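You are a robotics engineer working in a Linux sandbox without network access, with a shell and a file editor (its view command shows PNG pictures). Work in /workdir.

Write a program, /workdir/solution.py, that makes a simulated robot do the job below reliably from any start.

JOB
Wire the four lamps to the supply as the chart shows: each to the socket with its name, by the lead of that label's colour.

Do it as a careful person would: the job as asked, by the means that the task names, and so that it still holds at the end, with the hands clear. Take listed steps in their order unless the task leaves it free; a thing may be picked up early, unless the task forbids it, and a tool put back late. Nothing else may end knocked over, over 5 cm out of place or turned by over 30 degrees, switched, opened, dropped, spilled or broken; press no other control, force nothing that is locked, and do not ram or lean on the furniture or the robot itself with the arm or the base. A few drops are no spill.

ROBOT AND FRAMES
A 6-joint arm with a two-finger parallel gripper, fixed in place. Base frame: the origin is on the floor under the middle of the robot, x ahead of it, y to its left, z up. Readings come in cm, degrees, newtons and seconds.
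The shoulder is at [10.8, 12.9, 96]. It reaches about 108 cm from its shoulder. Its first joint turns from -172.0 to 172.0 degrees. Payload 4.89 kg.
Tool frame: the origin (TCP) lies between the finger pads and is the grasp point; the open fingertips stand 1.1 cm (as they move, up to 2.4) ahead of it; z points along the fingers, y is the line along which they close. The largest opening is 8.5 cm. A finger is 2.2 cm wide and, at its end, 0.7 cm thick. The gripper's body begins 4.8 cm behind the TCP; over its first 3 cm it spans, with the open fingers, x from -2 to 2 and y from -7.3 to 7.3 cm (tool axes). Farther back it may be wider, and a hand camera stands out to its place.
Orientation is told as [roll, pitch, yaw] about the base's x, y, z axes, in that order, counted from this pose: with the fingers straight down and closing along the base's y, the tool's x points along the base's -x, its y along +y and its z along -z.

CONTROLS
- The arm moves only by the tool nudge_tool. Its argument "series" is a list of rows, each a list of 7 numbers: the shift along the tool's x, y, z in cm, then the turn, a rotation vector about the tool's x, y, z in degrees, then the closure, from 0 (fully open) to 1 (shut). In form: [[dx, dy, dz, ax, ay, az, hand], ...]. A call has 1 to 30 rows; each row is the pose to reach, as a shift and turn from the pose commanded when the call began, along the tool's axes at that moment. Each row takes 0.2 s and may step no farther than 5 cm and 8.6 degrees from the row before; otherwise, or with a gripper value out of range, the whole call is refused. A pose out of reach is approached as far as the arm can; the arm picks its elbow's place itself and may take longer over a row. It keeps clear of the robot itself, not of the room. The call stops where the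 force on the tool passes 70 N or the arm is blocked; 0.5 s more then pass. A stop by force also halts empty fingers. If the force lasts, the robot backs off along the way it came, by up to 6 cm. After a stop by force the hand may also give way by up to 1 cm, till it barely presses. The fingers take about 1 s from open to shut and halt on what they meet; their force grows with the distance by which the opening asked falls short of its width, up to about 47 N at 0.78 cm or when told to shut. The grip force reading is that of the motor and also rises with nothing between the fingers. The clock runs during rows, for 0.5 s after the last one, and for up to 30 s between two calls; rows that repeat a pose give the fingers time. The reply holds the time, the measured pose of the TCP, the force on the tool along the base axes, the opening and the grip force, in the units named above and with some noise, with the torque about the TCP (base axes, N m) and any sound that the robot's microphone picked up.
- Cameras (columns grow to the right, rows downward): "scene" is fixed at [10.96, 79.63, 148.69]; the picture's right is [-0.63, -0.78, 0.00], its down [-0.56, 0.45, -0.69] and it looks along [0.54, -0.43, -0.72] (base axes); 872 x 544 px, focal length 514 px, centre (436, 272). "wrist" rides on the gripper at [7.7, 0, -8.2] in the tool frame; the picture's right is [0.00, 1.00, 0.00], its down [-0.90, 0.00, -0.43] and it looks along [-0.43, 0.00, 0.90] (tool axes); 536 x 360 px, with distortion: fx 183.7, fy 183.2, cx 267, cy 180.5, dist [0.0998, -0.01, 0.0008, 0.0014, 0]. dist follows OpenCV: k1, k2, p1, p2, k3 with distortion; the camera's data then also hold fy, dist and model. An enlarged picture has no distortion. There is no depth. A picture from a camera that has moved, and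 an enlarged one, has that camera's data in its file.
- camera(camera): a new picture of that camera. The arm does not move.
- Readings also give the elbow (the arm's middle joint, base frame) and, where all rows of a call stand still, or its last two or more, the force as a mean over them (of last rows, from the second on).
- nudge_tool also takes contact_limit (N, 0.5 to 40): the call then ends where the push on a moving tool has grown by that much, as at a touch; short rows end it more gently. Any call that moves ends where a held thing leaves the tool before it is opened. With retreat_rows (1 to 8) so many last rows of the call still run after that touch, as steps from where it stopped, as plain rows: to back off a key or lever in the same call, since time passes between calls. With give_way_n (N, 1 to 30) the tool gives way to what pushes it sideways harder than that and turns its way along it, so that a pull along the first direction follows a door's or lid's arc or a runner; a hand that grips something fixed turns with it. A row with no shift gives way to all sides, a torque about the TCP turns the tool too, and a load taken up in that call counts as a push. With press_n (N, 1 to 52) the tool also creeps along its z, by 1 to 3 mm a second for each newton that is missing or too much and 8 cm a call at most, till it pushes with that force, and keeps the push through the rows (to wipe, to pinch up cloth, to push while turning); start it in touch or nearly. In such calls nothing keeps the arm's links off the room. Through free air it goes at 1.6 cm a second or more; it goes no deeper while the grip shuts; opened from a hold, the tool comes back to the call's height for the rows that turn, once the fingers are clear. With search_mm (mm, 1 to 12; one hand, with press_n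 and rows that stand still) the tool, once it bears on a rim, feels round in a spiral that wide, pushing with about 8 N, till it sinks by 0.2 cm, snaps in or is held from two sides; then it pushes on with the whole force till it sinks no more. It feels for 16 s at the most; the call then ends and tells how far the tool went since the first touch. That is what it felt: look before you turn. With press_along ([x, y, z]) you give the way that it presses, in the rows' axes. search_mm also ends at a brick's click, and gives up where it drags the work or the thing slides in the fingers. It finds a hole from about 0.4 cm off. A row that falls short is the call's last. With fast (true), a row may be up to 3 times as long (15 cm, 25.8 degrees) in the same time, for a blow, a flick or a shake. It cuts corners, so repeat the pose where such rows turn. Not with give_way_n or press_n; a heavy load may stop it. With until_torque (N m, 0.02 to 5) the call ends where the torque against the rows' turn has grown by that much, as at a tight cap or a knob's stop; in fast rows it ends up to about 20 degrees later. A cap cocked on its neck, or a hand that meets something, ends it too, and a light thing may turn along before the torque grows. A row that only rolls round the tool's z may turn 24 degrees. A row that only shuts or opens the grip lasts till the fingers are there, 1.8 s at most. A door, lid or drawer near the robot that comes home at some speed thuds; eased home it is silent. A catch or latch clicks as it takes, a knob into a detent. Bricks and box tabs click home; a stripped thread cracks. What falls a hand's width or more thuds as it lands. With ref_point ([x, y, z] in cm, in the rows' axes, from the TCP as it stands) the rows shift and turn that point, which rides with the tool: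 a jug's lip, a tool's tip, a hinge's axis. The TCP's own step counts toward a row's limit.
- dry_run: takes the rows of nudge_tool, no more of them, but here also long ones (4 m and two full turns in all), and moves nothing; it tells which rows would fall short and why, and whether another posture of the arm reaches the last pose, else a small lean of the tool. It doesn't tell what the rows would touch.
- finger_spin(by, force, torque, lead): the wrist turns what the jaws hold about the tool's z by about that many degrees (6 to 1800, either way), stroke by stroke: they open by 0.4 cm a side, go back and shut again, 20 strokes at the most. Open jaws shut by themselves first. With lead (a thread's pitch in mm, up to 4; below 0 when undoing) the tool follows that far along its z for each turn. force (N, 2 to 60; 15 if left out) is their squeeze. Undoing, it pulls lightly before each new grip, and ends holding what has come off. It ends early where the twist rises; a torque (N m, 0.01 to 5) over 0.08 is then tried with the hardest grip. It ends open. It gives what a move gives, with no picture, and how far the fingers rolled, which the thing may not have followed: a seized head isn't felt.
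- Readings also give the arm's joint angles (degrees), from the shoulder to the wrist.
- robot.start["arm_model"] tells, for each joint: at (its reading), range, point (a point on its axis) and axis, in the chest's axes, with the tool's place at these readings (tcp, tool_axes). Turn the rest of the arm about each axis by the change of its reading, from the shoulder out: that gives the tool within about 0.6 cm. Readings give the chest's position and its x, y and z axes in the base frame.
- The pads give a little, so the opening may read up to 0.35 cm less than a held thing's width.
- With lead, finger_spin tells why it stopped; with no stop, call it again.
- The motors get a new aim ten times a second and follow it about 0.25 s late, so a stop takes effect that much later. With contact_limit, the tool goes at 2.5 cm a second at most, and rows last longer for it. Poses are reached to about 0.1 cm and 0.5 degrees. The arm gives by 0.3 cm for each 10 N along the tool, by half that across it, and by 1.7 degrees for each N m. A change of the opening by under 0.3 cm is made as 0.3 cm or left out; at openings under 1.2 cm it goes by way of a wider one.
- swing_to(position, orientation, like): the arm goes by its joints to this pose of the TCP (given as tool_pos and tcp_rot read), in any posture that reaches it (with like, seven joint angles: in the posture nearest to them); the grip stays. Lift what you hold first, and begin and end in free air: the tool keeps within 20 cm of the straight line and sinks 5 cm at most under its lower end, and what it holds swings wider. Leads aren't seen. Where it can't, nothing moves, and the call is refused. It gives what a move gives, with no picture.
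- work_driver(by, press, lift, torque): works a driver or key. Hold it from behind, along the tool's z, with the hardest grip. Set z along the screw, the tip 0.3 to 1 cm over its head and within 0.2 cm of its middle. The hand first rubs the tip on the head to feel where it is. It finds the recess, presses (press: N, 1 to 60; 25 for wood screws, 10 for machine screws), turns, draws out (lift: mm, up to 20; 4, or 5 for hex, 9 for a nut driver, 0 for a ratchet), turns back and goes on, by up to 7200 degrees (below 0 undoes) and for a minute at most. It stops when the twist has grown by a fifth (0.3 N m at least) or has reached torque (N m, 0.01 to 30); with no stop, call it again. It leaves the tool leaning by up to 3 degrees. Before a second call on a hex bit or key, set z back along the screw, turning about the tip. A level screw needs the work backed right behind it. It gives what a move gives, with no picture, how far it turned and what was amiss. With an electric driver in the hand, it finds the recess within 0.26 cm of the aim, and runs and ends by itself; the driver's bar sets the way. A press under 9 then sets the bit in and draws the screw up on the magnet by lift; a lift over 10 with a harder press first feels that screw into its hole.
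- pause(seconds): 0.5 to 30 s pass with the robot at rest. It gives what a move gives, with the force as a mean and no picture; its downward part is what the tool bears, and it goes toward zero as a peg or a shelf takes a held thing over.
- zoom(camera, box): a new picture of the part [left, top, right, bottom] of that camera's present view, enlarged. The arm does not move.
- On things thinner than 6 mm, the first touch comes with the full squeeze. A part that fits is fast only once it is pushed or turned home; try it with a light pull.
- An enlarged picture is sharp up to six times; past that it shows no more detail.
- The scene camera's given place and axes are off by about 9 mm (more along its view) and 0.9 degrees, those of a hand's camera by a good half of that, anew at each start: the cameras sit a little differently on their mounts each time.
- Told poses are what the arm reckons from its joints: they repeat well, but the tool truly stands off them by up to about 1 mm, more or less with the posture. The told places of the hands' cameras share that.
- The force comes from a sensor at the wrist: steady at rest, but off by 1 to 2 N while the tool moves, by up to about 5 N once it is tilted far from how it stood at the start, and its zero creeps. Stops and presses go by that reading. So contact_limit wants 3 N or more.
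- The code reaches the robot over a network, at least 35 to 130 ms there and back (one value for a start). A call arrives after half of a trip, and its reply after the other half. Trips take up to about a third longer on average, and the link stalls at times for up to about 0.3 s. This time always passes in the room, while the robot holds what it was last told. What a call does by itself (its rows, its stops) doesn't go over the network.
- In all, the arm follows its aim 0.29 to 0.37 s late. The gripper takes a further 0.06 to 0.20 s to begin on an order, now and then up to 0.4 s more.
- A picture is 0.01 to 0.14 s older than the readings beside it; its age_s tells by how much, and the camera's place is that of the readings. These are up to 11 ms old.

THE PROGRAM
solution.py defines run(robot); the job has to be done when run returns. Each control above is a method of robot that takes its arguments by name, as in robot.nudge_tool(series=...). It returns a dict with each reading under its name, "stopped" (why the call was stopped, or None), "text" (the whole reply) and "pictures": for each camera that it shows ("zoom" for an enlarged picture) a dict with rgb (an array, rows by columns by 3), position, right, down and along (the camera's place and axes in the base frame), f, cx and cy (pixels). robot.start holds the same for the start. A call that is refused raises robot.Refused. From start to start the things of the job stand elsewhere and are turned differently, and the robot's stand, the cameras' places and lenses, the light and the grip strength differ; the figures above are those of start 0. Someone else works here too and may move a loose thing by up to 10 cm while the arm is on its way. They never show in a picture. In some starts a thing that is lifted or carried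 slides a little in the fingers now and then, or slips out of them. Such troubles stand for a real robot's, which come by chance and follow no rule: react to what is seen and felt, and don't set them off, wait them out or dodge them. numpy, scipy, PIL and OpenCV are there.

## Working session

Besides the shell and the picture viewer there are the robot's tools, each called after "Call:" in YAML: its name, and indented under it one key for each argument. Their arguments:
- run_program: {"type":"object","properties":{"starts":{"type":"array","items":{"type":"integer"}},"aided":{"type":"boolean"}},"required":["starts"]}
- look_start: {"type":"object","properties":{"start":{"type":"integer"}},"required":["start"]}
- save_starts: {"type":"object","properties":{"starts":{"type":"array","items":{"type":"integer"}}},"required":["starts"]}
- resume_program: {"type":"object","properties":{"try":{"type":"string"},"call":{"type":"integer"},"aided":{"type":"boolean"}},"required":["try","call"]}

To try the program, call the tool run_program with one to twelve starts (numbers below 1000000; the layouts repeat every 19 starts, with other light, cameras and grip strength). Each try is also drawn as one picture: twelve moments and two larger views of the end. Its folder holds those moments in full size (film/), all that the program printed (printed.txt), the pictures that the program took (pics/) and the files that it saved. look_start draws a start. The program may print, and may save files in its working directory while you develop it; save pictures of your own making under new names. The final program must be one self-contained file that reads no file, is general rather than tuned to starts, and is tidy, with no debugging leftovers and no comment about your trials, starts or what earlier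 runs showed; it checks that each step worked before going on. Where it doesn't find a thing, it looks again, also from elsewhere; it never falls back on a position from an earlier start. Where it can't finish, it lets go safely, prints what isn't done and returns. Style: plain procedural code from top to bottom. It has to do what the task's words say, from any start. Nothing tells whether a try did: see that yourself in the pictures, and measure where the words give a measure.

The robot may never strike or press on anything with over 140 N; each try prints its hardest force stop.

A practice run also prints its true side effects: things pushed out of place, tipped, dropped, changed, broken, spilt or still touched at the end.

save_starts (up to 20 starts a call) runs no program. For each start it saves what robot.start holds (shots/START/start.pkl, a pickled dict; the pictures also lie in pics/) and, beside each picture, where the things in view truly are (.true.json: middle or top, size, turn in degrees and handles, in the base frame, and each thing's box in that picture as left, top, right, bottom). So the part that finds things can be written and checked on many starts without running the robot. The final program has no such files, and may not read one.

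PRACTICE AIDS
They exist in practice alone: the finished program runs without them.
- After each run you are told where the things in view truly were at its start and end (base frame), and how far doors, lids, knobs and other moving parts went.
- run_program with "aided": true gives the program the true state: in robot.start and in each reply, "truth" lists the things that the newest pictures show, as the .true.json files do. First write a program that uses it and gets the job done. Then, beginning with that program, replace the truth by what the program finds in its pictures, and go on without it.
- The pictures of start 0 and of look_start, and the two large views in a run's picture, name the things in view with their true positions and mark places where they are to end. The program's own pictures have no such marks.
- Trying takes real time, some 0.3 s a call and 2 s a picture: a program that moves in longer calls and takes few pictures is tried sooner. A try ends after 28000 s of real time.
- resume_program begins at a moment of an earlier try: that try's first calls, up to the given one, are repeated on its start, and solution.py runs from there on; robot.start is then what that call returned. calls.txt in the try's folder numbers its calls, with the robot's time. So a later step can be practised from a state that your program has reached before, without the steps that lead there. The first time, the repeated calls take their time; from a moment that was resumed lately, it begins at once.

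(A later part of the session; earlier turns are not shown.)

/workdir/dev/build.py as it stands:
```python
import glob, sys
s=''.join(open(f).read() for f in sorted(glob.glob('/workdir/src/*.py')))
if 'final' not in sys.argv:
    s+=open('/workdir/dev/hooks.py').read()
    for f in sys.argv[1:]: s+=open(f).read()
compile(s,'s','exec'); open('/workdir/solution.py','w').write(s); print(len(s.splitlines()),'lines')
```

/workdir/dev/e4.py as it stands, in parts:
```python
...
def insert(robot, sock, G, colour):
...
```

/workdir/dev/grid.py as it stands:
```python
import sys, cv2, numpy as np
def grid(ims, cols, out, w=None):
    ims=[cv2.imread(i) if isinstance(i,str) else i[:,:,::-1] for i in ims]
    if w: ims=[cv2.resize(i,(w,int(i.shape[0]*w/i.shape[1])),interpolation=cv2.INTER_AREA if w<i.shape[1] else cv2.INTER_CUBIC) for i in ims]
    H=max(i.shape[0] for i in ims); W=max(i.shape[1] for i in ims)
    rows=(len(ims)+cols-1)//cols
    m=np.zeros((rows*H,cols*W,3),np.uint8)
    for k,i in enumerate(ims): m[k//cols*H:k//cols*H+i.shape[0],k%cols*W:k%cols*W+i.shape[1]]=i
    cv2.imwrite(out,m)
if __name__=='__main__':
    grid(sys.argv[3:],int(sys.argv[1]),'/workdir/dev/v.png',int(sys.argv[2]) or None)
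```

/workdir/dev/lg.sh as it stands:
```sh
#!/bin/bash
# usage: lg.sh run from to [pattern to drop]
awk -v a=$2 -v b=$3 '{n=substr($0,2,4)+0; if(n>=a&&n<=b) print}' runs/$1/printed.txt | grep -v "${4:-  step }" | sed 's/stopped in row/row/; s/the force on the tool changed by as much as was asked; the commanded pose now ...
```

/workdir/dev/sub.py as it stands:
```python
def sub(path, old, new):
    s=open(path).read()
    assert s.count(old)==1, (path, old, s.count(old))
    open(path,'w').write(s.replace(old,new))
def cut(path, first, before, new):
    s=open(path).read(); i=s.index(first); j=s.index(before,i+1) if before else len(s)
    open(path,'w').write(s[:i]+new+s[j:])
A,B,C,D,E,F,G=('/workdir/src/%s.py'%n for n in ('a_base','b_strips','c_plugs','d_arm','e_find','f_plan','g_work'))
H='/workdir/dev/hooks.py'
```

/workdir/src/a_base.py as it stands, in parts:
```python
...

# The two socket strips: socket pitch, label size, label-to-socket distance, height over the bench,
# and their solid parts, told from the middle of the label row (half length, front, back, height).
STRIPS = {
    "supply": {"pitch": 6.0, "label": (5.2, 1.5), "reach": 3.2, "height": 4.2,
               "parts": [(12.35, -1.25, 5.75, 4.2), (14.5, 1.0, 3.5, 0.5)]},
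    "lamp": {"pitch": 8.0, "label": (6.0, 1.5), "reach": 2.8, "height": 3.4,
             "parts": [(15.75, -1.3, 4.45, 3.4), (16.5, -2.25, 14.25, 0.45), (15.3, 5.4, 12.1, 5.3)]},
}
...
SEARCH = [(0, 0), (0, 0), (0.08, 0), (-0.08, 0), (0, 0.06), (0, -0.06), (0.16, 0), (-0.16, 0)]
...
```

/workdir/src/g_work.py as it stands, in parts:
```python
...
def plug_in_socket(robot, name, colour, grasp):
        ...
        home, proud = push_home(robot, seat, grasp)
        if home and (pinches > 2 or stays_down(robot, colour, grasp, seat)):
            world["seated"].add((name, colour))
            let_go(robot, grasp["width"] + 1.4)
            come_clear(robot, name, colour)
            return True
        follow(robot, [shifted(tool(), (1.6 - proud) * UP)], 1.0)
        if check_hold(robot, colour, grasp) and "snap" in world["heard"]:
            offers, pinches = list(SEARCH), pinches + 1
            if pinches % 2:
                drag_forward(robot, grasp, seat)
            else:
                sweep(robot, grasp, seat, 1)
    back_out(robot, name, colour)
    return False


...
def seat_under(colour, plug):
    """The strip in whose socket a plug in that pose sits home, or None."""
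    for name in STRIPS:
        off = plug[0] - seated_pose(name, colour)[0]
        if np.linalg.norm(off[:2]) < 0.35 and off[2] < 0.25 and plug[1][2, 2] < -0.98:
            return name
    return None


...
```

```bash
cd /workdir; dev/lg.sh 059_start123 0 200 | grep -v '^\s*$'; cat > dev/seq.py <<'E'
import sys,glob,cv2
sys.path.insert(0,'/workdir/dev')
from grid import grid
fs=sorted(glob.glob(f'runs/{sys.argv[1]}/pics/*.png'),key=lambda f:int(f.split('/')[-1].split('_')[0]))
fs=[f for f in fs if 'scene' not in f][int(sys.argv[2]):int(sys.argv[3])]
ims=[]
for f in fs:
    im=cv2.resize(cv2.imread(f)[:,:,::-1].copy(),(536,360)); cv2.putText(im,f.split('/')[-1],(6,24),0,0.8,(255,255,0),2); ims.append(im)
grid(ims,5,'dev/v.png',390)
E
python3 dev/seq.py 059_start123 0 25
```

```text
[   3  622.0]     fit 3 moved [-0.05 -0.02  0.16] 3.2deg [0.81 0.   1.  ] 
[   5  624.5] stays_down -> RISES 
[   6  624.5]   ! nudge_tool None pop F [-0.9, -1.2, 0.4] w 1.8 at [-11.85  10.44   7.89]
[   7  625.8] pose_in_hand -> [-1.06  0.03  2.32] a 62.2 yaw -0.2 gap 0.20 borne 4.8 est tilt 2.3 
[   9  628.1]    leg [-11.92  10.5   11.47]
[  11  629.7]    leg [-11.97  12.92  11.5 ]
[  13  631.8]    leg [-11.97  12.85   8.18]
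[  15  633.0]    leg [-11.91  12.02   7.5 ]
[  17  636.9]    leg [-11.99   4.08   7.57]
[  19  640.2]    leg [-11.94  10.5    7.47]
[  19  640.2] drag_forward -> DRAGGED at [-11.94  10.5    7.47] 
[  24  645.1] pose_in_hand -> [-1.05  0.03  2.32] a 61.9 yaw -0.2 gap 0.19 borne 4.6 est tilt 0.1 
[  24  645.1] socket_seen -> [-0.03  0.14  0.  ] 
[  25  646.5] cords_at -> CORDS ['red'] 
[  25  646.5] take_aim -> [-1.09  0.03  2.39] a 61.9 yaw -0.2 gap 0.23 tip [-0.01  0.02  4.41] 
[  31  660.6] sweep -> SWEPT at [-12.03  10.55   7.63] 
[  36  665.4] pose_in_hand -> [-1.07  0.02  2.32] a 63.0 yaw -0.3 gap 0.21 borne 4.7 est tilt 1.0 
[  36  665.4] socket_seen -> [0.   0.09 0.  ] 
[  37  666.4] cords_at -> CORDS ['red'] 
[  37  666.4] take_aim -> [-1.1   0.02  2.38] a 63.0 yaw -0.3 gap 0.26 tip [-0.06  0.01  4.43] 
[  43  680.4] sweep -> SWEPT at [-11.93  10.53   7.5 ] 
[  48  685.2] pose_in_hand -> [-1.07  0.02  2.31] a 62.8 yaw -0.4 gap 0.20 borne 4.7 est tilt 0.3 
[  48  685.2] socket_seen -> [-0.    0.08  0.  ] 
[  49  686.3] cords_at -> CORDS ['red'] 
[  49  686.3] take_aim -> [-1.1   0.02  2.37] a 62.8 yaw -0.4 gap 0.24 tip [-0.05  0.    4.42] 
[  50  687.8] line_up -> err [-0.02 -0.01  0.07] 0.6 
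[  53  691.1] press -> False 1.31 
[  55  692.2] pose_in_hand -> [-1.08  0.02  2.32] a 62.8 yaw -0.5 gap 0.21 borne 4.3 est tilt 0.2 
[  59  696.3] pose_in_hand -> [-1.08  0.02  2.32] a 62.8 yaw -0.4 gap 0.21 borne 4.6 est tilt 0.1 
[  59  696.3] socket_seen -> [0.01 0.02 0.  ] 
[  60  697.7] cords_at -> CORDS ['red'] 
[  60  697.7] take_aim -> [-1.1   0.02  2.37] a 62.8 yaw -0.4 gap 0.23 tip [-0.05 -0.    4.41] 
[  66  711.5] sweep -> SWEPT at [-11.98  10.41   7.57] 
[  71  716.3] pose_in_hand -> [-1.07  0.02  2.31] a 62.7 yaw -0.4 gap 0.20 borne 4.7 est tilt 0.1 
[  71  716.3] socket_seen -> [0.02 0.12 0.  ] 
[  72  717.3] cords_at -> CORDS ['red'] 
[  72  717.3] take_aim -> [-1.11  0.02  2.38] a 62.7 yaw -0.4 gap 0.24 tip [-0.05  0.    4.42] 
[  77  725.4] line_up -> err [ 0.03 -0.01 -0.01] 0.8 
[  84  732.8]   ! nudge_tool None snap F [-1.1, -1.3, 17.8] w 1.8 at [-11.86  10.45   6.18]
[  87  737.6] press -> True -0.02 
[  89  738.9]     fit 89 moved [-0.01 -0.    0.01] 0.3deg [0.81 0.   0.4 ] 
[  89  738.9] stays_down -> down 
[  93  743.1]   ! nudge_tool row 4: LIMIT None F [1.4, -0.1, 1.1] w 3.17 at [-14.44  -3.76  12.01]
[  94  749.6]   ! nudge_tool row 1: LIMIT None F [3.0, 0.5, 0.2] w 3.17 at [-14.53  -4.24  11.91]
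[  97  767.6] come_clear -> at [-23.96   4.    30.05] 
True
[  99  770.8]     fit 99 moved [-0.01 -0.02  0.03] 1.1deg [0.85 0.83 0.38] 
[ 100  770.8]     fit 100 moved [-0.04  0.01 -0.01] 0.7deg [0.96 0.67 1.  ] 
[ 101  770.8]     fit 101 moved [-0.02 -0.03  0.02] 0.4deg [1.  0.5 1. ] 
[ 102  770.8]     fit 102 moved [-0.03 -0.02  0.05] 0.4deg [1. 0. 1.] 
[ 103  770.8]     fit 103 moved [-0.03 -0.06 -0.03] 1.6deg [1. 1. 1.] 
[ 104  770.8]     fit 104 moved [-0.01 -0.02  0.1 ] 0.2deg [0.92 1.   1.  ] 
[ 104  770.8] inspect -> open [('supply', 'blue'), ('lamp', 'blue')] 
. 
END
```

View /workdir/dev/v.png

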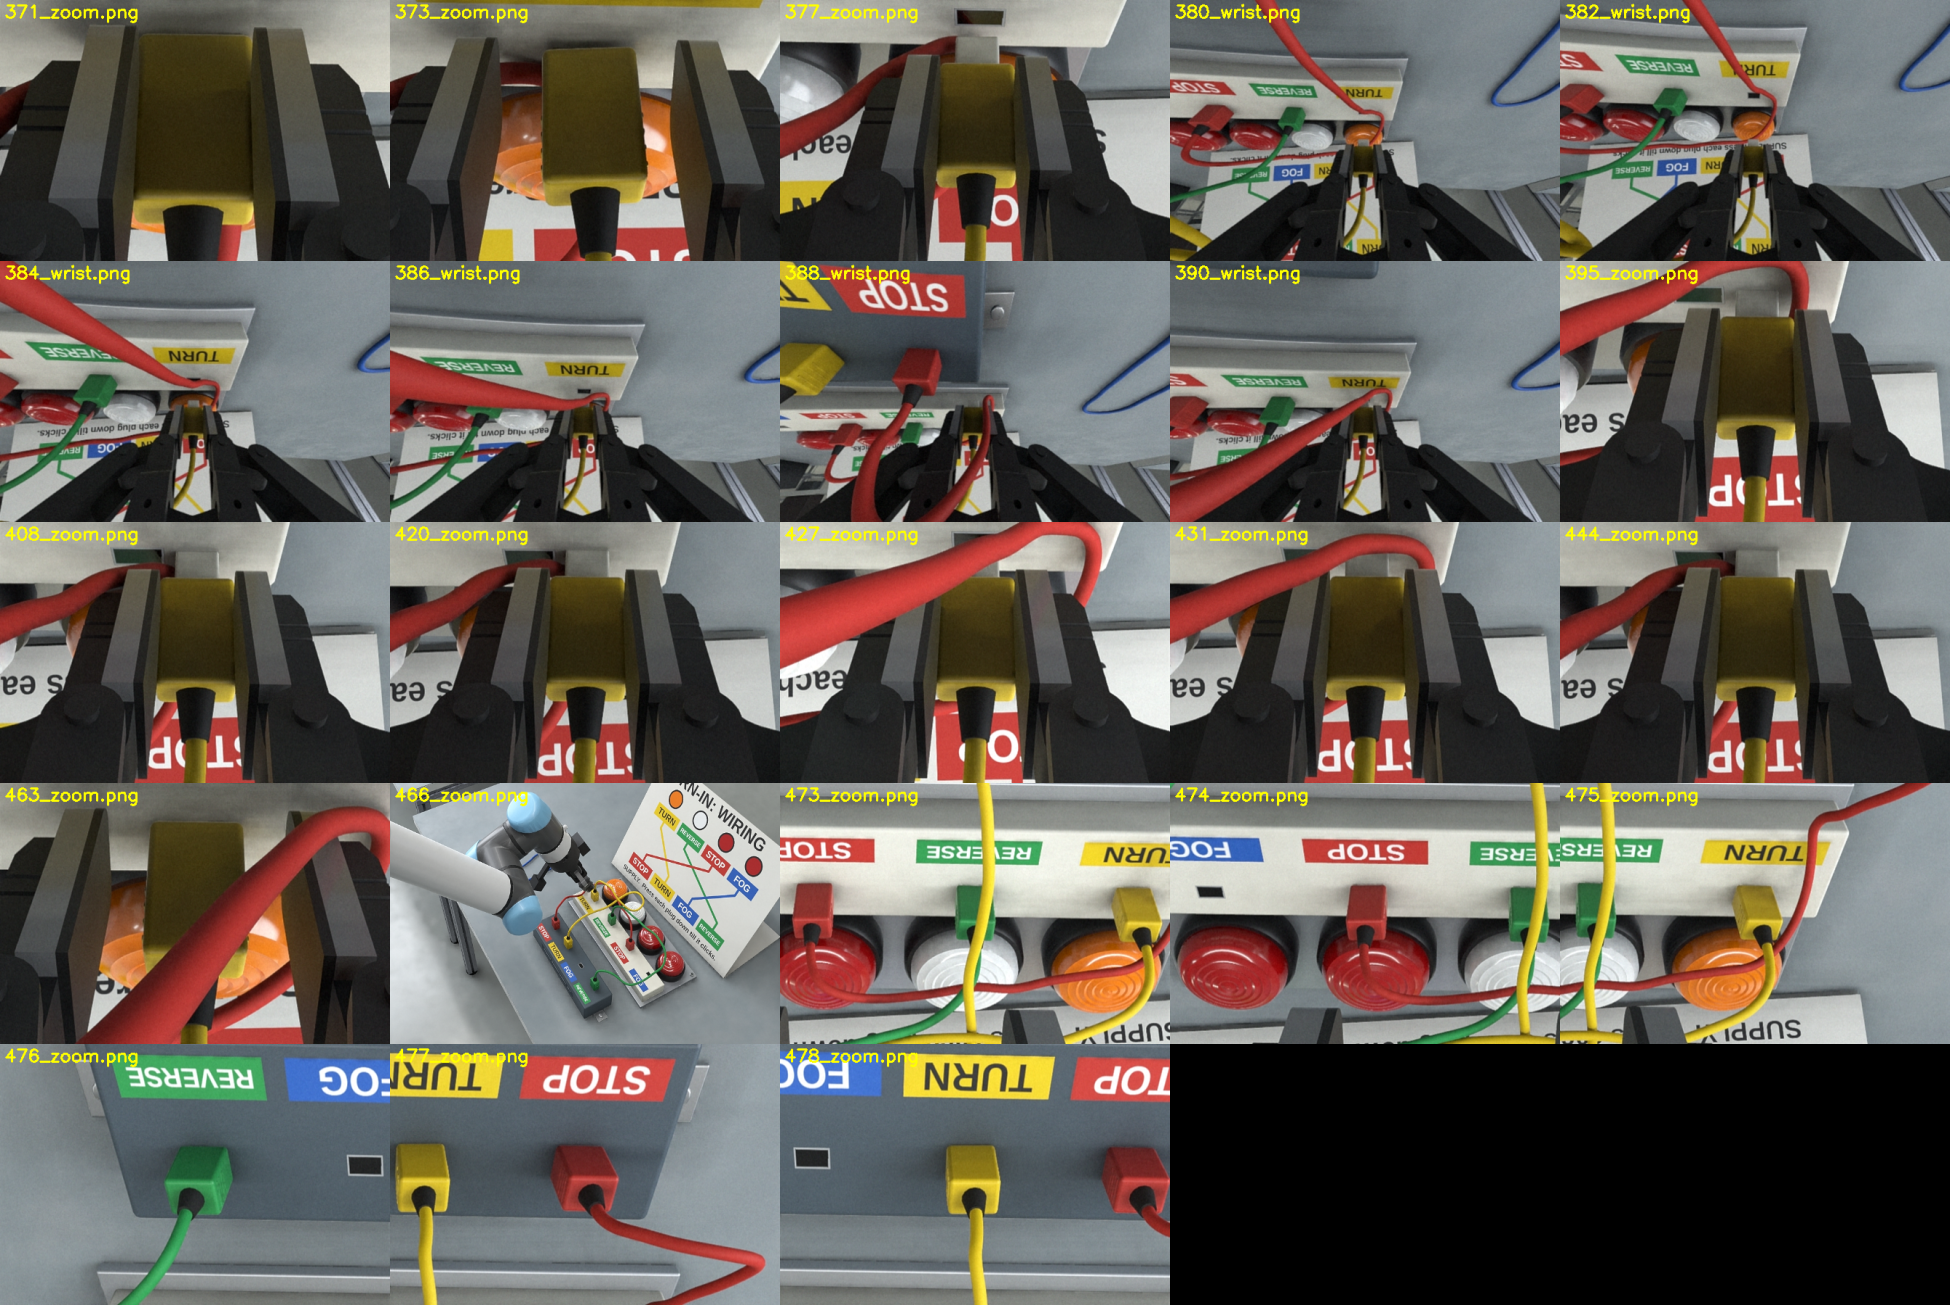

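```bash
cd /workdir; python3 - <<'E'
exec(open('/workdir/dev/sub.py').read())
sub(G,'''            offers, pinches = list(SEARCH), pinches + 1
''','''            offers, sweeps, pinches = list(SEARCH), 2, pinches + 1
''')
sub(G,'''off[2] < 0.25 and plug''','''off[2] < STRIPS[name]["proud"] and plug''')
sub(A,'''# The two socket strips: socket pitch, label size, label-to-socket distance, height over the bench,
# and their solid parts, told from the middle of the label row (half length, front, back, height).''',
'''# The two socket strips: socket pitch, label size, label-to-socket distance, height over the bench, how proud a seated
# plug may look, and their solid parts, told from the middle of the label row (half length, front, back, height).''')
sub(A,'''"height": 4.2,
''','''"height": 4.2, "proud": 0.25,
''')
sub(A,'''"height": 3.4,
''','''"height": 3.4, "proud": 0.17,
''')
E
cat runs/056_start168/printed.txt; ls runs/056_start168/film; python3 - <<'E'
import sys,glob,cv2
sys.path.insert(0,'/workdir/dev')
from grid import grid
fs=sorted(glob.glob('/workdir/runs/056_start168/film/*.png'))[:6]
ims=[]
for f in fs:
    im=cv2.imread(f)[:,:,::-1].copy(); cv2.putText(im,f.split('/')[-1],(6,24),0,0.8,(255,255,0),2); ims.append(im)
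print(ims[0].shape); grid(ims,3,'/workdir/dev/v.png',640)
E
```

```text
A plug slipped from the fingers and has to be picked up again.
00_0s.png
01_37s.png
02_73s.png
03_110s.png
04_160s.png
05_217s.png
06_314s.png
07_398s.png
08_570s.png
09_801s.png
10_890s.png
11_1023s.png
(400, 640, 3)
```

View /workdir/dev/v.png

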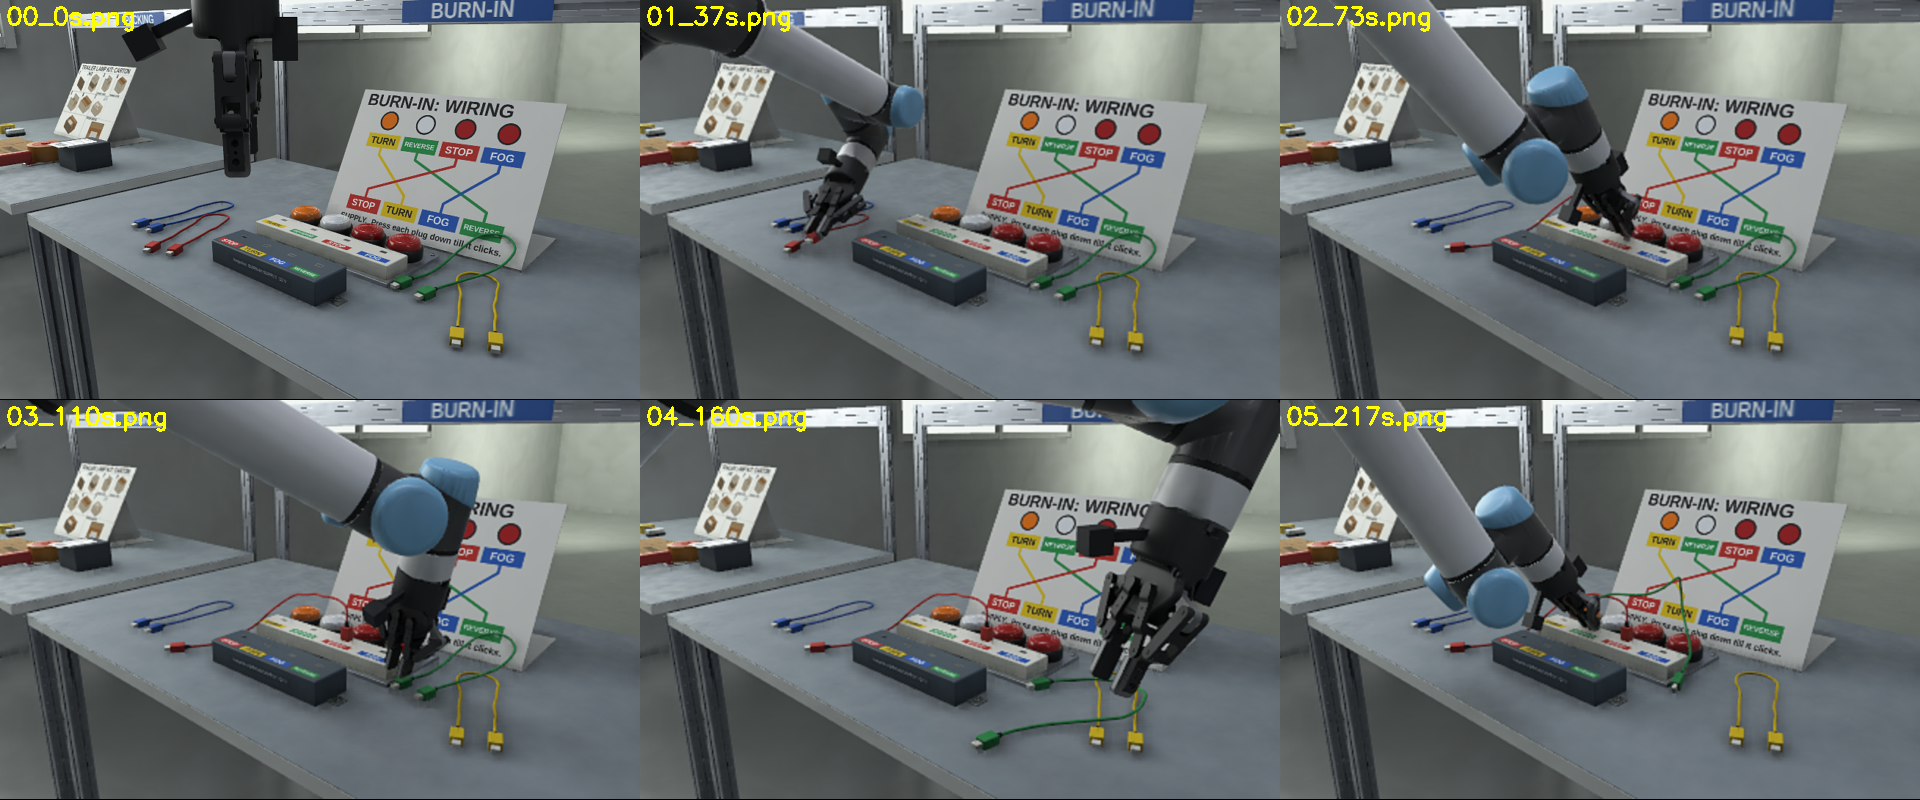

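```bash
cd /workdir; python3 - <<'E'
import glob,cv2,numpy as np
fs=sorted(glob.glob('/workdir/runs/056_start168/film/*.png'))
a=cv2.imread(fs[0],0).astype(np.float32)
for f in fs:
    b=cv2.imread(f,0).astype(np.float32); out=[]
    for (x,y) in ((505,95),(365,88),(470,140)):
        t=a[y:y+26,x:x+50]; r=cv2.matchTemplate(b[y-15:y+41,x-15:x+65],t,cv2.TM_CCOEFF_NORMED); _,m,_,l=cv2.minMaxLoc(r); out.append((l[0]-15,l[1]-15,round(m,2)))
    print(f.split('/')[-1],out)
E
grep -h -i chart shots/16/pics/*.true.json shots/35/pics/*.true.json | head -3 | cut -c1-300; python3 - <<'E'
import json,glob
for f in glob.glob('/workdir/shots/*/pics/*.true.json'):
    for t in json.load(open(f))['things']:
        if 'chart' in t['name']: print(f.split('/')[3],t)
E
```

```text
00_0s.png [(0, 0, 1.0), (0, 0, 1.0), (0, 0, 1.0)]
01_37s.png [(0, 0, 0.97), (0, 0, 0.95), (0, 0, 0.97)]
02_73s.png [(0, 0, 0.97), (0, 0, 0.95), (0, 0, 0.97)]
03_110s.png [(0, 0, 0.97), (15, 5, 0.03), (0, 0, 0.97)]
04_160s.png [(15, 1, 0.01), (0, 0, 0.95), (0, 1, 0.37)]
05_217s.png [(0, 0, 0.97), (0, 0, 0.95), (0, 0, 0.97)]
06_314s.png [(0, 0, 0.97), (0, 0, 0.64), (0, 0, 0.97)]
07_398s.png [(0, 0, 0.97), (0, 0, 0.95), (0, 0, 0.97)]
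08_570s.png [(0, 0, 0.97), (0, 0, 0.95), (0, 0, 0.97)]
09_801s.png [(0, 0, 0.97), (0, 0, 0.95), (0, 0, 0.97)]
10_890s.png [(0, 0, 0.97), (0, 0, 0.95), (0, 0, 0.97)]
11_1023s.png [(0, 0, 1.0), (0, 0, 1.0), (0, 0, 1.0)]
1024 {'name': 'wiring chart', 'centre': [78.3, 59.0, 87.3], 'size': [42.0, 19.3, 26.5], 'yaw': -29.0, 'tilt': 0, 'foot_top_z': [74.0, 100.5], 'box': [253, 184, 528, 379]}
1024 {'name': 'wiring chart', 'centre': [78.3, 59.0, 87.3], 'size': [42.0, 19.3, 26.5], 'yaw': -29.0, 'tilt': 0, 'foot_top_z': [74.0, 100.5], 'box': [463, 79, 721, 366]}
```

```bash
cd /workdir; cp -r src dev/src_bak11; python3 dev/build.py final; diff dev/src_bak10/g_work.py src/g_work.py; diff dev/src_bak10/a_base.py src/a_base.py; awk 'length>120' solution.py; python3 -m pyflakes solution.py 2>&1 | head; python3 -c "import solution"; grep -n "open(\|pickle\|truth\|_say" solution.py
```

```text
1643 lines
216a217,222
> def drag_forward(robot, grasp, seat):
>     """Lift the held plug over a cord that runs behind the socket, and drag the cord well to the front."""
>     for back, rise in DRAG:
>         follow(robot, [beside(grasp, seat, (0, back), rise)], 1.0, 0, contact_limit=6)
> 
> 
305,306c311,315
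<             offers, pinches = list(SEARCH), pinches + 1
<             sweep(robot, grasp, seat, pinches % 2)
---
>             offers, sweeps, pinches = list(SEARCH), 2, pinches + 1
>             if pinches % 2:
>                 drag_forward(robot, grasp, seat)
>             else:
>                 sweep(robot, grasp, seat, 1)
317c326
<         if np.linalg.norm(off[:2]) < 0.35 and off[2] < 0.25 and plug[1][2, 2] < -0.98:
---
>         if np.linalg.norm(off[:2]) < 0.35 and off[2] < STRIPS[name]["proud"] and plug[1][2, 2] < -0.98:
18,19c18,19
< # The two socket strips: socket pitch, label size, label-to-socket distance, height over the bench,
< # and their solid parts, told from the middle of the label row (half length, front, back, height).
---
> # The two socket strips: socket pitch, label size, label-to-socket distance, height over the bench, how proud a seated
> # plug may look, and their solid parts, told from the middle of the label row (half length, front, back, height).
21c21
<     "supply": {"pitch": 6.0, "label": (5.2, 1.5), "reach": 3.2, "height": 4.2,
---
>     "supply": {"pitch": 6.0, "label": (5.2, 1.5), "reach": 3.2, "height": 4.2, "proud": 0.25,
23c23
<     "lamp": {"pitch": 8.0, "label": (6.0, 1.5), "reach": 2.8, "height": 3.4,
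---
>     "lamp": {"pitch": 8.0, "label": (6.0, 1.5), "reach": 2.8, "height": 3.4, "proud": 0.17,
52a53,55
> 
> # How far behind a socket and how high the plug goes to get behind a cord and drag it to the front.
> DRAG = [(0, 5.3), (2.3, 5.3), (2.3, 2.0), (1.5, 1.3), (-6.5, 1.3), (0, 1.3)]
python3.13: No module named pyflakes
```

Call:
run_program:
  starts: [173,174,175,177,178,179,180,181,182,183,184,185]

```text
start 173: the program ran to its end; ended at 901 s after 478 calls; force stops 0; side effects: none; picture: runs/060_start173/film.png
truly, at the start (base frame, cm): blue test lead middle [26.5, 83.2, 74.3]; blue plug middle [18.7, 73.0, 74.7], turned -26.0 degrees; blue plug middle [23.0, 70.9, 74.7], turned -26.0 degrees; red test lead middle [43.8, 65.6, 74.3]; red plug middle [33.7, 58.3, 74.7], turned -51.0 degrees; red plug middle [36.8, 54.6, 74.7], turned -51.0 degrees; green test lead middle [61.1, 28.2, 74.3]; green plug middle [50.9, 19.8, 74.7], turned -15.0 degrees; green plug middle [55.5, 18.5, 74.7], turned -15.0 degrees; yellow test lead middle [82.4, 25.9, 74.3]; yellow plug middle [78.2, 13.8, 74.7], turned -9.0 degrees; yellow plug middle [82.9, 13.1, 74.7], turned -9.0 degrees
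truly, at the end (base frame, cm): blue test lead middle [52.8, 41.7, 85.8]; blue plug middle [60.8, 36.8, 78.7], turned -45.0 degrees; blue plug middle [45.6, 34.3, 79.5], turned -45.0 degrees; red test lead middle [47.5, 50.1, 82.8]; red plug middle [37.1, 42.8, 79.5], turned -46.0 degrees; red plug middle [55.2, 42.4, 78.7], turned -44.0 degrees; green test lead middle [56.9, 39.3, 83.7]; green plug middle [49.5, 48.1, 78.7], turned -46.0 degrees; green plug middle [49.9, 30.1, 79.5], turned -44.0 degrees; yellow test lead middle [49.0, 45.5, 85.2]; yellow plug middle [41.4, 38.5, 79.5], turned -45.0 degrees; yellow plug middle [43.9, 53.7, 78.7], turned -46.0 degrees

start 174: the program ran to its end; ended at 757 s after 392 calls; force stops 0; side effects: none; picture: runs/060_start174/film.png
truly, at the start (base frame, cm): blue test lead middle [47.1, 73.5, 74.3]; blue plug middle [38.1, 64.2, 74.7], turned -33.0 degrees; blue plug middle [42.2, 61.6, 74.7], turned -33.0 degrees; red test lead middle [46.0, 59.3, 74.3]; red plug middle [35.6, 51.4, 74.7], turned -35.0 degrees; red plug middle [39.5, 48.7, 74.7], turned -35.0 degrees; green test lead middle [80.5, 28.9, 74.3]; green plug middle [72.3, 19.0, 74.7], turned -29.0 degrees; green plug middle [76.5, 16.7, 74.7], turned -29.0 degrees; yellow test lead middle [100.3, 18.0, 74.3]; yellow plug middle [87.6, 16.1, 74.7], turned -71.0 degrees; yellow plug middle [89.1, 11.6, 74.7], turned -71.0 degrees
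truly, at the end (base frame, cm): blue test lead middle [66.9, 41.8, 85.5]; blue plug middle [75.0, 36.8, 78.7], turned -45.0 degrees; blue plug middle [59.8, 34.3, 79.5], turned -45.0 degrees; red test lead middle [62.2, 50.0, 82.7]; red plug middle [51.3, 42.8, 79.5], turned -45.0 degrees; red plug middle [69.3, 42.5, 78.7], turned -44.0 degrees; green test lead middle [71.4, 40.5, 83.5]; green plug middle [63.6, 48.1, 78.7], turned -46.0 degrees; green plug middle [64.0, 30.1, 79.5], turned -44.0 degrees; yellow test lead middle [63.3, 45.4, 84.6]; yellow plug middle [55.5, 38.6, 79.5], turned -44.0 degrees; yellow plug middle [58.0, 53.8, 78.7], turned -45.0 degrees

start 175: the program ran to its end; ended at 850 s after 440 calls; force stops 0; side effects: none; picture: runs/060_start175/film.png
truly, at the start (base frame, cm): blue test lead middle [28.6, 80.5, 74.3]; blue plug middle [19.2, 71.7, 74.7], turned -36.0 degrees; blue plug middle [23.1, 68.9, 74.7], turned -36.0 degrees; red test lead middle [26.9, 63.4, 74.3]; red plug middle [19.5, 52.9, 74.7], turned -25.0 degrees; red plug middle [23.8, 50.9, 74.7], turned -25.0 degrees; green test lead middle [58.8, 33.0, 74.3]; green plug middle [47.5, 25.9, 74.7], turned -30.0 degrees; green plug middle [51.7, 23.5, 74.7], turned -30.0 degrees; yellow test lead middle [74.8, 30.6, 74.3]; yellow plug middle [63.5, 24.6, 74.7], turned -51.0 degrees; yellow plug middle [66.5, 20.8, 74.7], turned -51.0 degrees
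truly, at the end (base frame, cm): blue test lead middle [53.3, 48.2, 86.7]; blue plug middle [60.8, 43.8, 78.7], turned -45.0 degrees; blue plug middle [45.6, 41.4, 79.5], turned -45.0 degrees; red test lead middle [47.4, 57.2, 82.5]; red plug middle [37.1, 49.9, 79.5], turned -46.0 degrees; red plug middle [55.1, 49.5, 78.7], turned -44.0 degrees; green test lead middle [57.1, 47.0, 83.2]; green plug middle [49.5, 55.2, 78.7], turned -47.0 degrees; green plug middle [49.9, 37.1, 79.5], turned -44.0 degrees; yellow test lead middle [48.4, 52.9, 86.3]; yellow plug middle [41.4, 45.6, 79.5], turned -45.0 degrees; yellow plug middle [43.8, 60.8, 78.7], turned -46.0 degrees

start 177: the program ran to its end; ended at 819 s after 455 calls; force stops 0; side effects: none; picture: runs/060_start177/film.png
truly, at the start (base frame, cm): blue test lead middle [35.8, 83.5, 74.3]; blue plug middle [25.4, 76.0, 74.7], turned -44.0 degrees; blue plug middle [28.8, 72.7, 74.7], turned -44.0 degrees; red test lead middle [54.2, 81.7, 74.3]; red plug middle [43.0, 75.4, 74.7], turned -50.0 degrees; red plug middle [46.1, 71.7, 74.7], turned -50.0 degrees; green test lead middle [75.1, 38.5, 74.3]; green plug middle [63.7, 32.6, 74.7], turned -52.0 degrees; green plug middle [66.6, 28.8, 74.7], turned -52.0 degrees; yellow test lead middle [83.7, 29.0, 74.3]; yellow plug middle [72.6, 22.5, 74.7], turned -49.0 degrees; yellow plug middle [75.8, 18.9, 74.7], turned -49.0 degrees
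truly, at the end (base frame, cm): blue test lead middle [59.8, 56.1, 85.0]; blue plug middle [67.9, 50.9, 78.7], turned -45.0 degrees; blue plug middle [52.7, 48.4, 79.5], turned -45.0 degrees; red test lead middle [55.7, 62.4, 82.0]; red plug middle [44.2, 56.9, 79.5], turned 135.0 degrees; red plug middle [62.2, 56.6, 78.7], turned -43.0 degrees; green test lead middle [64.4, 54.7, 83.6]; green plug middle [56.6, 62.2, 78.7], turned -46.0 degrees; green plug middle [57.0, 44.2, 79.5], turned -45.0 degrees; yellow test lead middle [55.7, 60.6, 84.6]; yellow plug middle [48.5, 52.7, 79.5], turned -44.0 degrees; yellow plug middle [50.9, 67.9, 78.7], turned -45.0 degrees

start 178: the program ran to its end; ended at 833 s after 458 calls; force stops 0; side effects: none; picture: runs/060_start178/film.png
truly, at the start (base frame, cm): blue test lead middle [31.9, 66.4, 74.3]; blue plug middle [26.0, 55.0, 74.7], turned -16.0 degrees; blue plug middle [30.6, 53.6, 74.7], turned -16.0 degrees; red test lead middle [50.0, 63.3, 74.3]; red plug middle [40.1, 55.9, 74.7], turned -32.0 degrees; red plug middle [44.2, 53.4, 74.7], turned -32.0 degrees; green test lead middle [67.4, 18.3, 74.3]; green plug middle [59.0, 8.0, 74.7], turned -11.0 degrees; green plug middle [63.7, 7.1, 74.7], turned -11.0 degrees; yellow test lead middle [90.6, 13.1, 74.3]; yellow plug middle [78.9, 7.9, 74.7], turned -56.0 degrees; yellow plug middle [81.6, 4.0, 74.7], turned -56.0 degrees
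truly, at the end (base frame, cm): blue test lead middle [59.9, 34.6, 85.3]; blue plug middle [67.9, 29.7, 78.7], turned -45.0 degrees; blue plug middle [52.7, 27.2, 79.5], turned -45.0 degrees; red test lead middle [56.7, 40.3, 81.2]; red plug middle [44.2, 35.7, 79.5], turned 136.0 degrees; red plug middle [62.2, 35.4, 78.7], turned -43.0 degrees; green test lead middle [64.1, 32.7, 83.6]; green plug middle [56.6, 41.0, 78.7], turned -46.0 degrees; green plug middle [56.9, 23.0, 79.5], turned -44.0 degrees; yellow test lead middle [56.2, 38.5, 84.7]; yellow plug middle [48.5, 31.5, 79.5], turned -44.0 degrees; yellow plug middle [50.9, 46.7, 78.7], turned -46.0 degrees

start 179: the program ran to its end; ended at 922 s after 527 calls; force stops 1, the hardest at 70 N; side effects: none; picture: runs/060_start179/film.png
truly, at the start (base frame, cm): blue test lead middle [33.8, 73.9, 74.3]; blue plug middle [25.6, 63.9, 74.7], turned -28.0 degrees; blue plug middle [29.9, 61.7, 74.7], turned -28.0 degrees; red test lead middle [47.5, 75.7, 74.3]; red plug middle [38.5, 69.0, 74.7], turned -67.0 degrees; red plug middle [40.4, 64.6, 74.7], turned -67.0 degrees; green test lead middle [62.5, 37.8, 74.3]; green plug middle [50.1, 33.2, 74.7], turned -45.0 degrees; green plug middle [53.5, 29.7, 74.7], turned -45.0 degrees; yellow test lead middle [73.3, 32.0, 74.3]; yellow plug middle [63.5, 23.7, 74.7], turned -39.0 degrees; yellow plug middle [67.2, 20.7, 74.7], turned -39.0 degrees
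truly, at the end (base frame, cm): blue test lead middle [59.7, 55.5, 86.8]; blue plug middle [67.9, 50.9, 78.7], turned -45.0 degrees; blue plug middle [52.7, 48.4, 79.5], turned -45.0 degrees; red test lead middle [53.1, 64.0, 82.1]; red plug middle [44.2, 57.0, 79.5], turned -46.0 degrees; red plug middle [62.2, 56.6, 78.7], turned -44.0 degrees; green test lead middle [64.3, 54.3, 82.9]; green plug middle [56.5, 62.3, 78.7], turned -47.0 degrees; green plug middle [56.9, 44.2, 79.5], turned -44.0 degrees; yellow test lead middle [56.2, 59.6, 84.5]; yellow plug middle [48.4, 52.7, 79.5], turned -44.0 degrees; yellow plug middle [50.9, 67.9, 78.7], turned -46.0 degrees

start 180: the program ran to its end; ended at 885 s after 458 calls; force stops 0; side effects: none; picture: runs/060_start180/film.png
truly, at the start (base frame, cm): blue test lead middle [36.1, 65.6, 74.3]; blue plug middle [26.6, 56.8, 74.7], turned -36.0 degrees; blue plug middle [30.5, 54.0, 74.7], turned -36.0 degrees; red test lead middle [42.4, 53.4, 74.3]; red plug middle [33.3, 46.4, 74.7], turned -63.0 degrees; red plug middle [35.5, 42.1, 74.7], turned -63.0 degrees; green test lead middle [84.8, 40.2, 74.3]; green plug middle [75.0, 31.3, 74.7], turned -14.0 degrees; green plug middle [79.6, 30.1, 74.7], turned -14.0 degrees; yellow test lead middle [77.5, 23.9, 74.3]; yellow plug middle [67.7, 15.6, 74.7], turned -6.0 degrees; yellow plug middle [72.5, 15.2, 74.7], turned -6.0 degrees
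truly, at the end (base frame, cm): blue test lead middle [63.3, 45.1, 85.4]; blue plug middle [71.4, 40.3, 78.7], turned -45.0 degrees; blue plug middle [56.2, 37.8, 79.5], turned -45.0 degrees; red test lead middle [57.6, 53.2, 82.0]; red plug middle [47.7, 46.3, 79.5], turned -47.0 degrees; red plug middle [65.8, 46.0, 78.7], turned -43.0 degrees; green test lead middle [67.3, 40.2, 83.9]; green plug middle [60.1, 51.6, 78.7], turned -47.0 degrees; green plug middle [60.4, 33.5, 79.5], turned -44.0 degrees; yellow test lead middle [59.6, 50.7, 84.9]; yellow plug middle [52.0, 42.1, 79.5], turned -44.0 degrees; yellow plug middle [54.5, 57.3, 78.7], turned -45.0 degrees

start 181: the program ran to its end; ended at 821 s after 435 calls; force stops 0; side effects: none; picture: runs/060_start181/film.png
truly, at the start (base frame, cm): blue test lead middle [44.1, 76.4, 74.4]; blue plug middle [30.9, 77.7, 74.7], turned -84.0 degrees; blue plug middle [32.1, 73.1, 74.7], turned -87.0 degrees; red test lead middle [44.2, 70.2, 74.5]; red plug middle [38.0, 58.8, 74.7], turned -19.0 degrees; red plug middle [42.7, 57.5, 74.7], turned -18.0 degrees; green test lead middle [86.4, 31.4, 74.4]; green plug middle [73.4, 30.4, 74.7], turned -80.0 degrees; green plug middle [75.0, 26.0, 74.7], turned -73.0 degrees; yellow test lead middle [93.7, 25.8, 74.4]; yellow plug middle [83.6, 18.1, 74.7], turned -45.0 degrees; yellow plug middle [87.0, 14.8, 74.7], turned -42.0 degrees
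truly, at the end (base frame, cm): blue test lead middle [61.3, 43.4, 86.8]; blue plug middle [71.4, 40.3, 78.7], turned -45.0 degrees; blue plug middle [56.2, 37.8, 79.5], turned 136.0 degrees; red test lead middle [58.3, 49.5, 87.3]; red plug middle [47.8, 46.3, 79.5], turned -45.0 degrees; red plug middle [65.8, 46.0, 78.7], turned -43.0 degrees; green test lead middle [66.8, 44.6, 84.5]; green plug middle [60.1, 51.6, 78.7], turned -47.0 degrees; green plug middle [60.4, 33.6, 79.5], turned -44.0 degrees; yellow test lead middle [59.1, 45.5, 84.7]; yellow plug middle [52.0, 42.1, 79.5], turned -46.0 degrees; yellow plug middle [54.5, 57.3, 78.7], turned -47.0 degrees

start 182: the program ran to its end; ended at 756 s after 409 calls; force stops 0; side effects: none; picture: runs/060_start182/film.png
truly, at the start (base frame, cm): blue test lead middle [43.2, 68.1, 74.3]; blue plug middle [34.2, 59.0, 74.7], turned -34.0 degrees; blue plug middle [38.1, 56.3, 74.7], turned -34.0 degrees; red test lead middle [55.8, 56.4, 74.3]; red plug middle [44.2, 53.2, 74.7], turned -78.0 degrees; red plug middle [45.2, 48.5, 74.7], turned -78.0 degrees; green test lead middle [80.7, 14.9, 74.3]; green plug middle [68.2, 11.8, 74.7], turned -65.0 degrees; green plug middle [70.2, 7.5, 74.7], turned -65.0 degrees; yellow test lead middle [94.3, 25.2, 74.3]; yellow plug middle [90.1, 13.0, 74.7], turned -8.0 degrees; yellow plug middle [94.9, 12.3, 74.7], turned -8.0 degrees
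truly, at the end (base frame, cm): blue test lead middle [67.8, 33.8, 86.8]; blue plug middle [74.9, 29.7, 78.7], turned -46.0 degrees; blue plug middle [59.8, 27.2, 79.5], turned -45.0 degrees; red test lead middle [61.6, 42.6, 82.5]; red plug middle [51.3, 35.7, 79.5], turned -46.0 degrees; red plug middle [69.3, 35.3, 78.7], turned -45.0 degrees; green test lead middle [71.1, 33.6, 84.3]; green plug middle [63.6, 41.0, 78.7], turned -46.0 degrees; green plug middle [64.0, 23.0, 79.5], turned -45.0 degrees; yellow test lead middle [62.5, 38.7, 86.2]; yellow plug middle [55.5, 31.5, 79.5], turned -45.0 degrees; yellow plug middle [58.0, 46.7, 78.7], turned -46.0 degrees

start 183: the program ran to its end; ended at 854 s after 475 calls; force stops 0; side effects: none; picture: runs/060_start183/film.png
truly, at the start (base frame, cm): blue test lead middle [35.2, 82.1, 74.3]; blue plug middle [24.2, 75.5, 74.7], turned -48.0 degrees; blue plug middle [27.4, 71.9, 74.7], turned -48.0 degrees; red test lead middle [42.6, 59.1, 74.4]; red plug middle [38.5, 50.0, 74.7], turned -47.0 degrees; red plug middle [41.8, 46.5, 74.7], turned -47.0 degrees; green test lead middle [74.3, 36.2, 74.3]; green plug middle [63.6, 28.7, 74.7], turned -36.0 degrees; green plug middle [67.4, 25.9, 74.7], turned -36.0 degrees; yellow test lead middle [84.3, 24.7, 74.3]; yellow plug middle [72.2, 20.2, 74.7], turned -59.0 degrees; yellow plug middle [74.7, 16.1, 74.7], turned -59.0 degrees
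truly, at the end (base frame, cm): blue test lead middle [60.7, 44.7, 81.7]; blue plug middle [71.4, 47.4, 78.7], turned -45.0 degrees; blue plug middle [56.2, 44.9, 79.5], turned -44.0 degrees; red test lead middle [53.8, 59.3, 81.3]; red plug middle [47.7, 53.4, 79.5], turned -47.0 degrees; red plug middle [65.7, 53.0, 78.7], turned -44.0 degrees; green test lead middle [67.2, 51.2, 82.8]; green plug middle [60.1, 58.7, 78.7], turned -46.0 degrees; green plug middle [60.5, 40.7, 79.5], turned -45.0 degrees; yellow test lead middle [59.2, 57.2, 84.7]; yellow plug middle [52.0, 49.2, 79.5], turned -45.0 degrees; yellow plug middle [54.4, 64.3, 78.7], turned -45.0 degrees

start 184: the program ran to its end; ended at 817 s after 456 calls; force stops 0; side effects: none; picture: runs/060_start184/film.png
truly, at the start (base frame, cm): blue test lead middle [42.2, 66.6, 74.3]; blue plug middle [32.4, 58.2, 74.7], turned -39.0 degrees; blue plug middle [36.2, 55.2, 74.7], turned -39.0 degrees; red test lead middle [51.0, 55.9, 74.3]; red plug middle [41.6, 48.4, 74.7], turned -56.0 degrees; red plug middle [44.3, 44.4, 74.7], turned -56.0 degrees; green test lead middle [75.5, 29.8, 74.3]; green plug middle [63.3, 25.6, 74.7], turned -28.0 degrees; green plug middle [67.5, 23.4, 74.7], turned -28.0 degrees; yellow test lead middle [87.7, 29.4, 74.3]; yellow plug middle [78.8, 20.2, 74.7], turned -34.0 degrees; yellow plug middle [82.8, 17.6, 74.7], turned -34.0 degrees
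truly, at the end (base frame, cm): blue test lead middle [70.3, 45.5, 85.1]; blue plug middle [78.5, 40.3, 78.7], turned -45.0 degrees; blue plug middle [63.3, 37.8, 79.5], turned -45.0 degrees; red test lead middle [65.1, 53.7, 82.7]; red plug middle [54.8, 46.3, 79.5], turned -46.0 degrees; red plug middle [72.9, 45.9, 78.7], turned -44.0 degrees; green test lead middle [74.2, 41.7, 81.8]; green plug middle [67.2, 51.6, 78.7], turned -46.0 degrees; green plug middle [67.6, 33.6, 79.5], turned -44.0 degrees; yellow test lead middle [66.8, 49.0, 84.6]; yellow plug middle [59.1, 42.1, 79.5], turned -44.0 degrees; yellow plug middle [61.5, 57.3, 78.7], turned -46.0 degrees

start 185: the program ran to its end; ended at 869 s after 489 calls; force stops 0; side effects: none; picture: runs/060_start185/film.png
truly, at the start (base frame, cm): blue test lead middle [34.0, 70.7, 74.3]; blue plug middle [28.8, 60.2, 74.7], turned -35.0 degrees; blue plug middle [32.8, 57.5, 74.7], turned -35.0 degrees; red test lead middle [50.5, 74.8, 74.3]; red plug middle [38.1, 71.6, 74.7], turned -65.0 degrees; red plug middle [40.1, 67.3, 74.7], turned -65.0 degrees; green test lead middle [88.6, 43.9, 74.3]; green plug middle [77.3, 37.7, 74.7], turned -50.0 degrees; green plug middle [80.4, 34.0, 74.7], turned -50.0 degrees; yellow test lead middle [78.7, 31.6, 74.3]; yellow plug middle [66.2, 32.1, 74.7], turned -30.0 degrees; yellow plug middle [70.4, 29.7, 74.7], turned -30.0 degrees
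truly, at the end (base frame, cm): blue test lead middle [64.0, 51.9, 87.2]; blue plug middle [71.4, 47.4, 78.7], turned -44.0 degrees; blue plug middle [56.2, 44.9, 79.5], turned -45.0 degrees; red test lead middle [58.3, 60.8, 82.7]; red plug middle [47.8, 53.4, 79.5], turned -45.0 degrees; red plug middle [65.7, 53.1, 78.7], turned -44.0 degrees; green test lead middle [65.8, 51.6, 82.2]; green plug middle [60.1, 58.7, 78.7], turned -45.0 degrees; green plug middle [60.5, 40.7, 79.5], turned 135.0 degrees; yellow test lead middle [48.0, 58.1, 80.5]; yellow plug middle [52.0, 49.2, 79.5], turned -47.0 degrees; yellow plug middle [54.4, 64.4, 78.7], turned 135.0 degrees
```

```bash
cd /workdir; for d in runs/060_*; do echo "$d: $(cat $d/printed.txt | tr '\n' '|')"; done; python3 - <<'E'
import sys,glob,cv2
sys.path.insert(0,'/workdir/dev')
from grid import grid
ims=[]
for d in sorted(glob.glob('/workdir/runs/060_*')):
    im=cv2.imread(sorted(glob.glob(d+'/film/*.png'))[-1])[:,:,::-1].copy(); cv2.putText(im,d[-3:],(6,24),0,0.8,(255,255,0),2); ims.append(im)
grid(ims,3,'/workdir/dev/v.png',640)
E
grep -v "nudge_tool$\|zoom$" runs/060_start179/calls.txt | head; python3 -c "
import json,glob
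print(json.load(open(sorted(glob.glob('runs/060_start179/pics/*zoom.json'))[5])))"
```

```text
runs/060_start173: 
runs/060_start174: 
runs/060_start175: 
runs/060_start177: 
runs/060_start178: 
runs/060_start179: 
runs/060_start180: 
runs/060_start181: 
runs/060_start182: 
runs/060_start183: 
runs/060_start184: 
runs/060_start185: 
{'position': [43.88, 59.79, 102.62], 'right': [0.4974, 0.8675, 0.0005], 'down': [0.785, -0.4503, 0.4254], 'along': [0.3693, -0.2111, -0.905], 'f': 294.8, 'cx': 252.7, 'cy': 214.4, 'age_s': 0.039}
```

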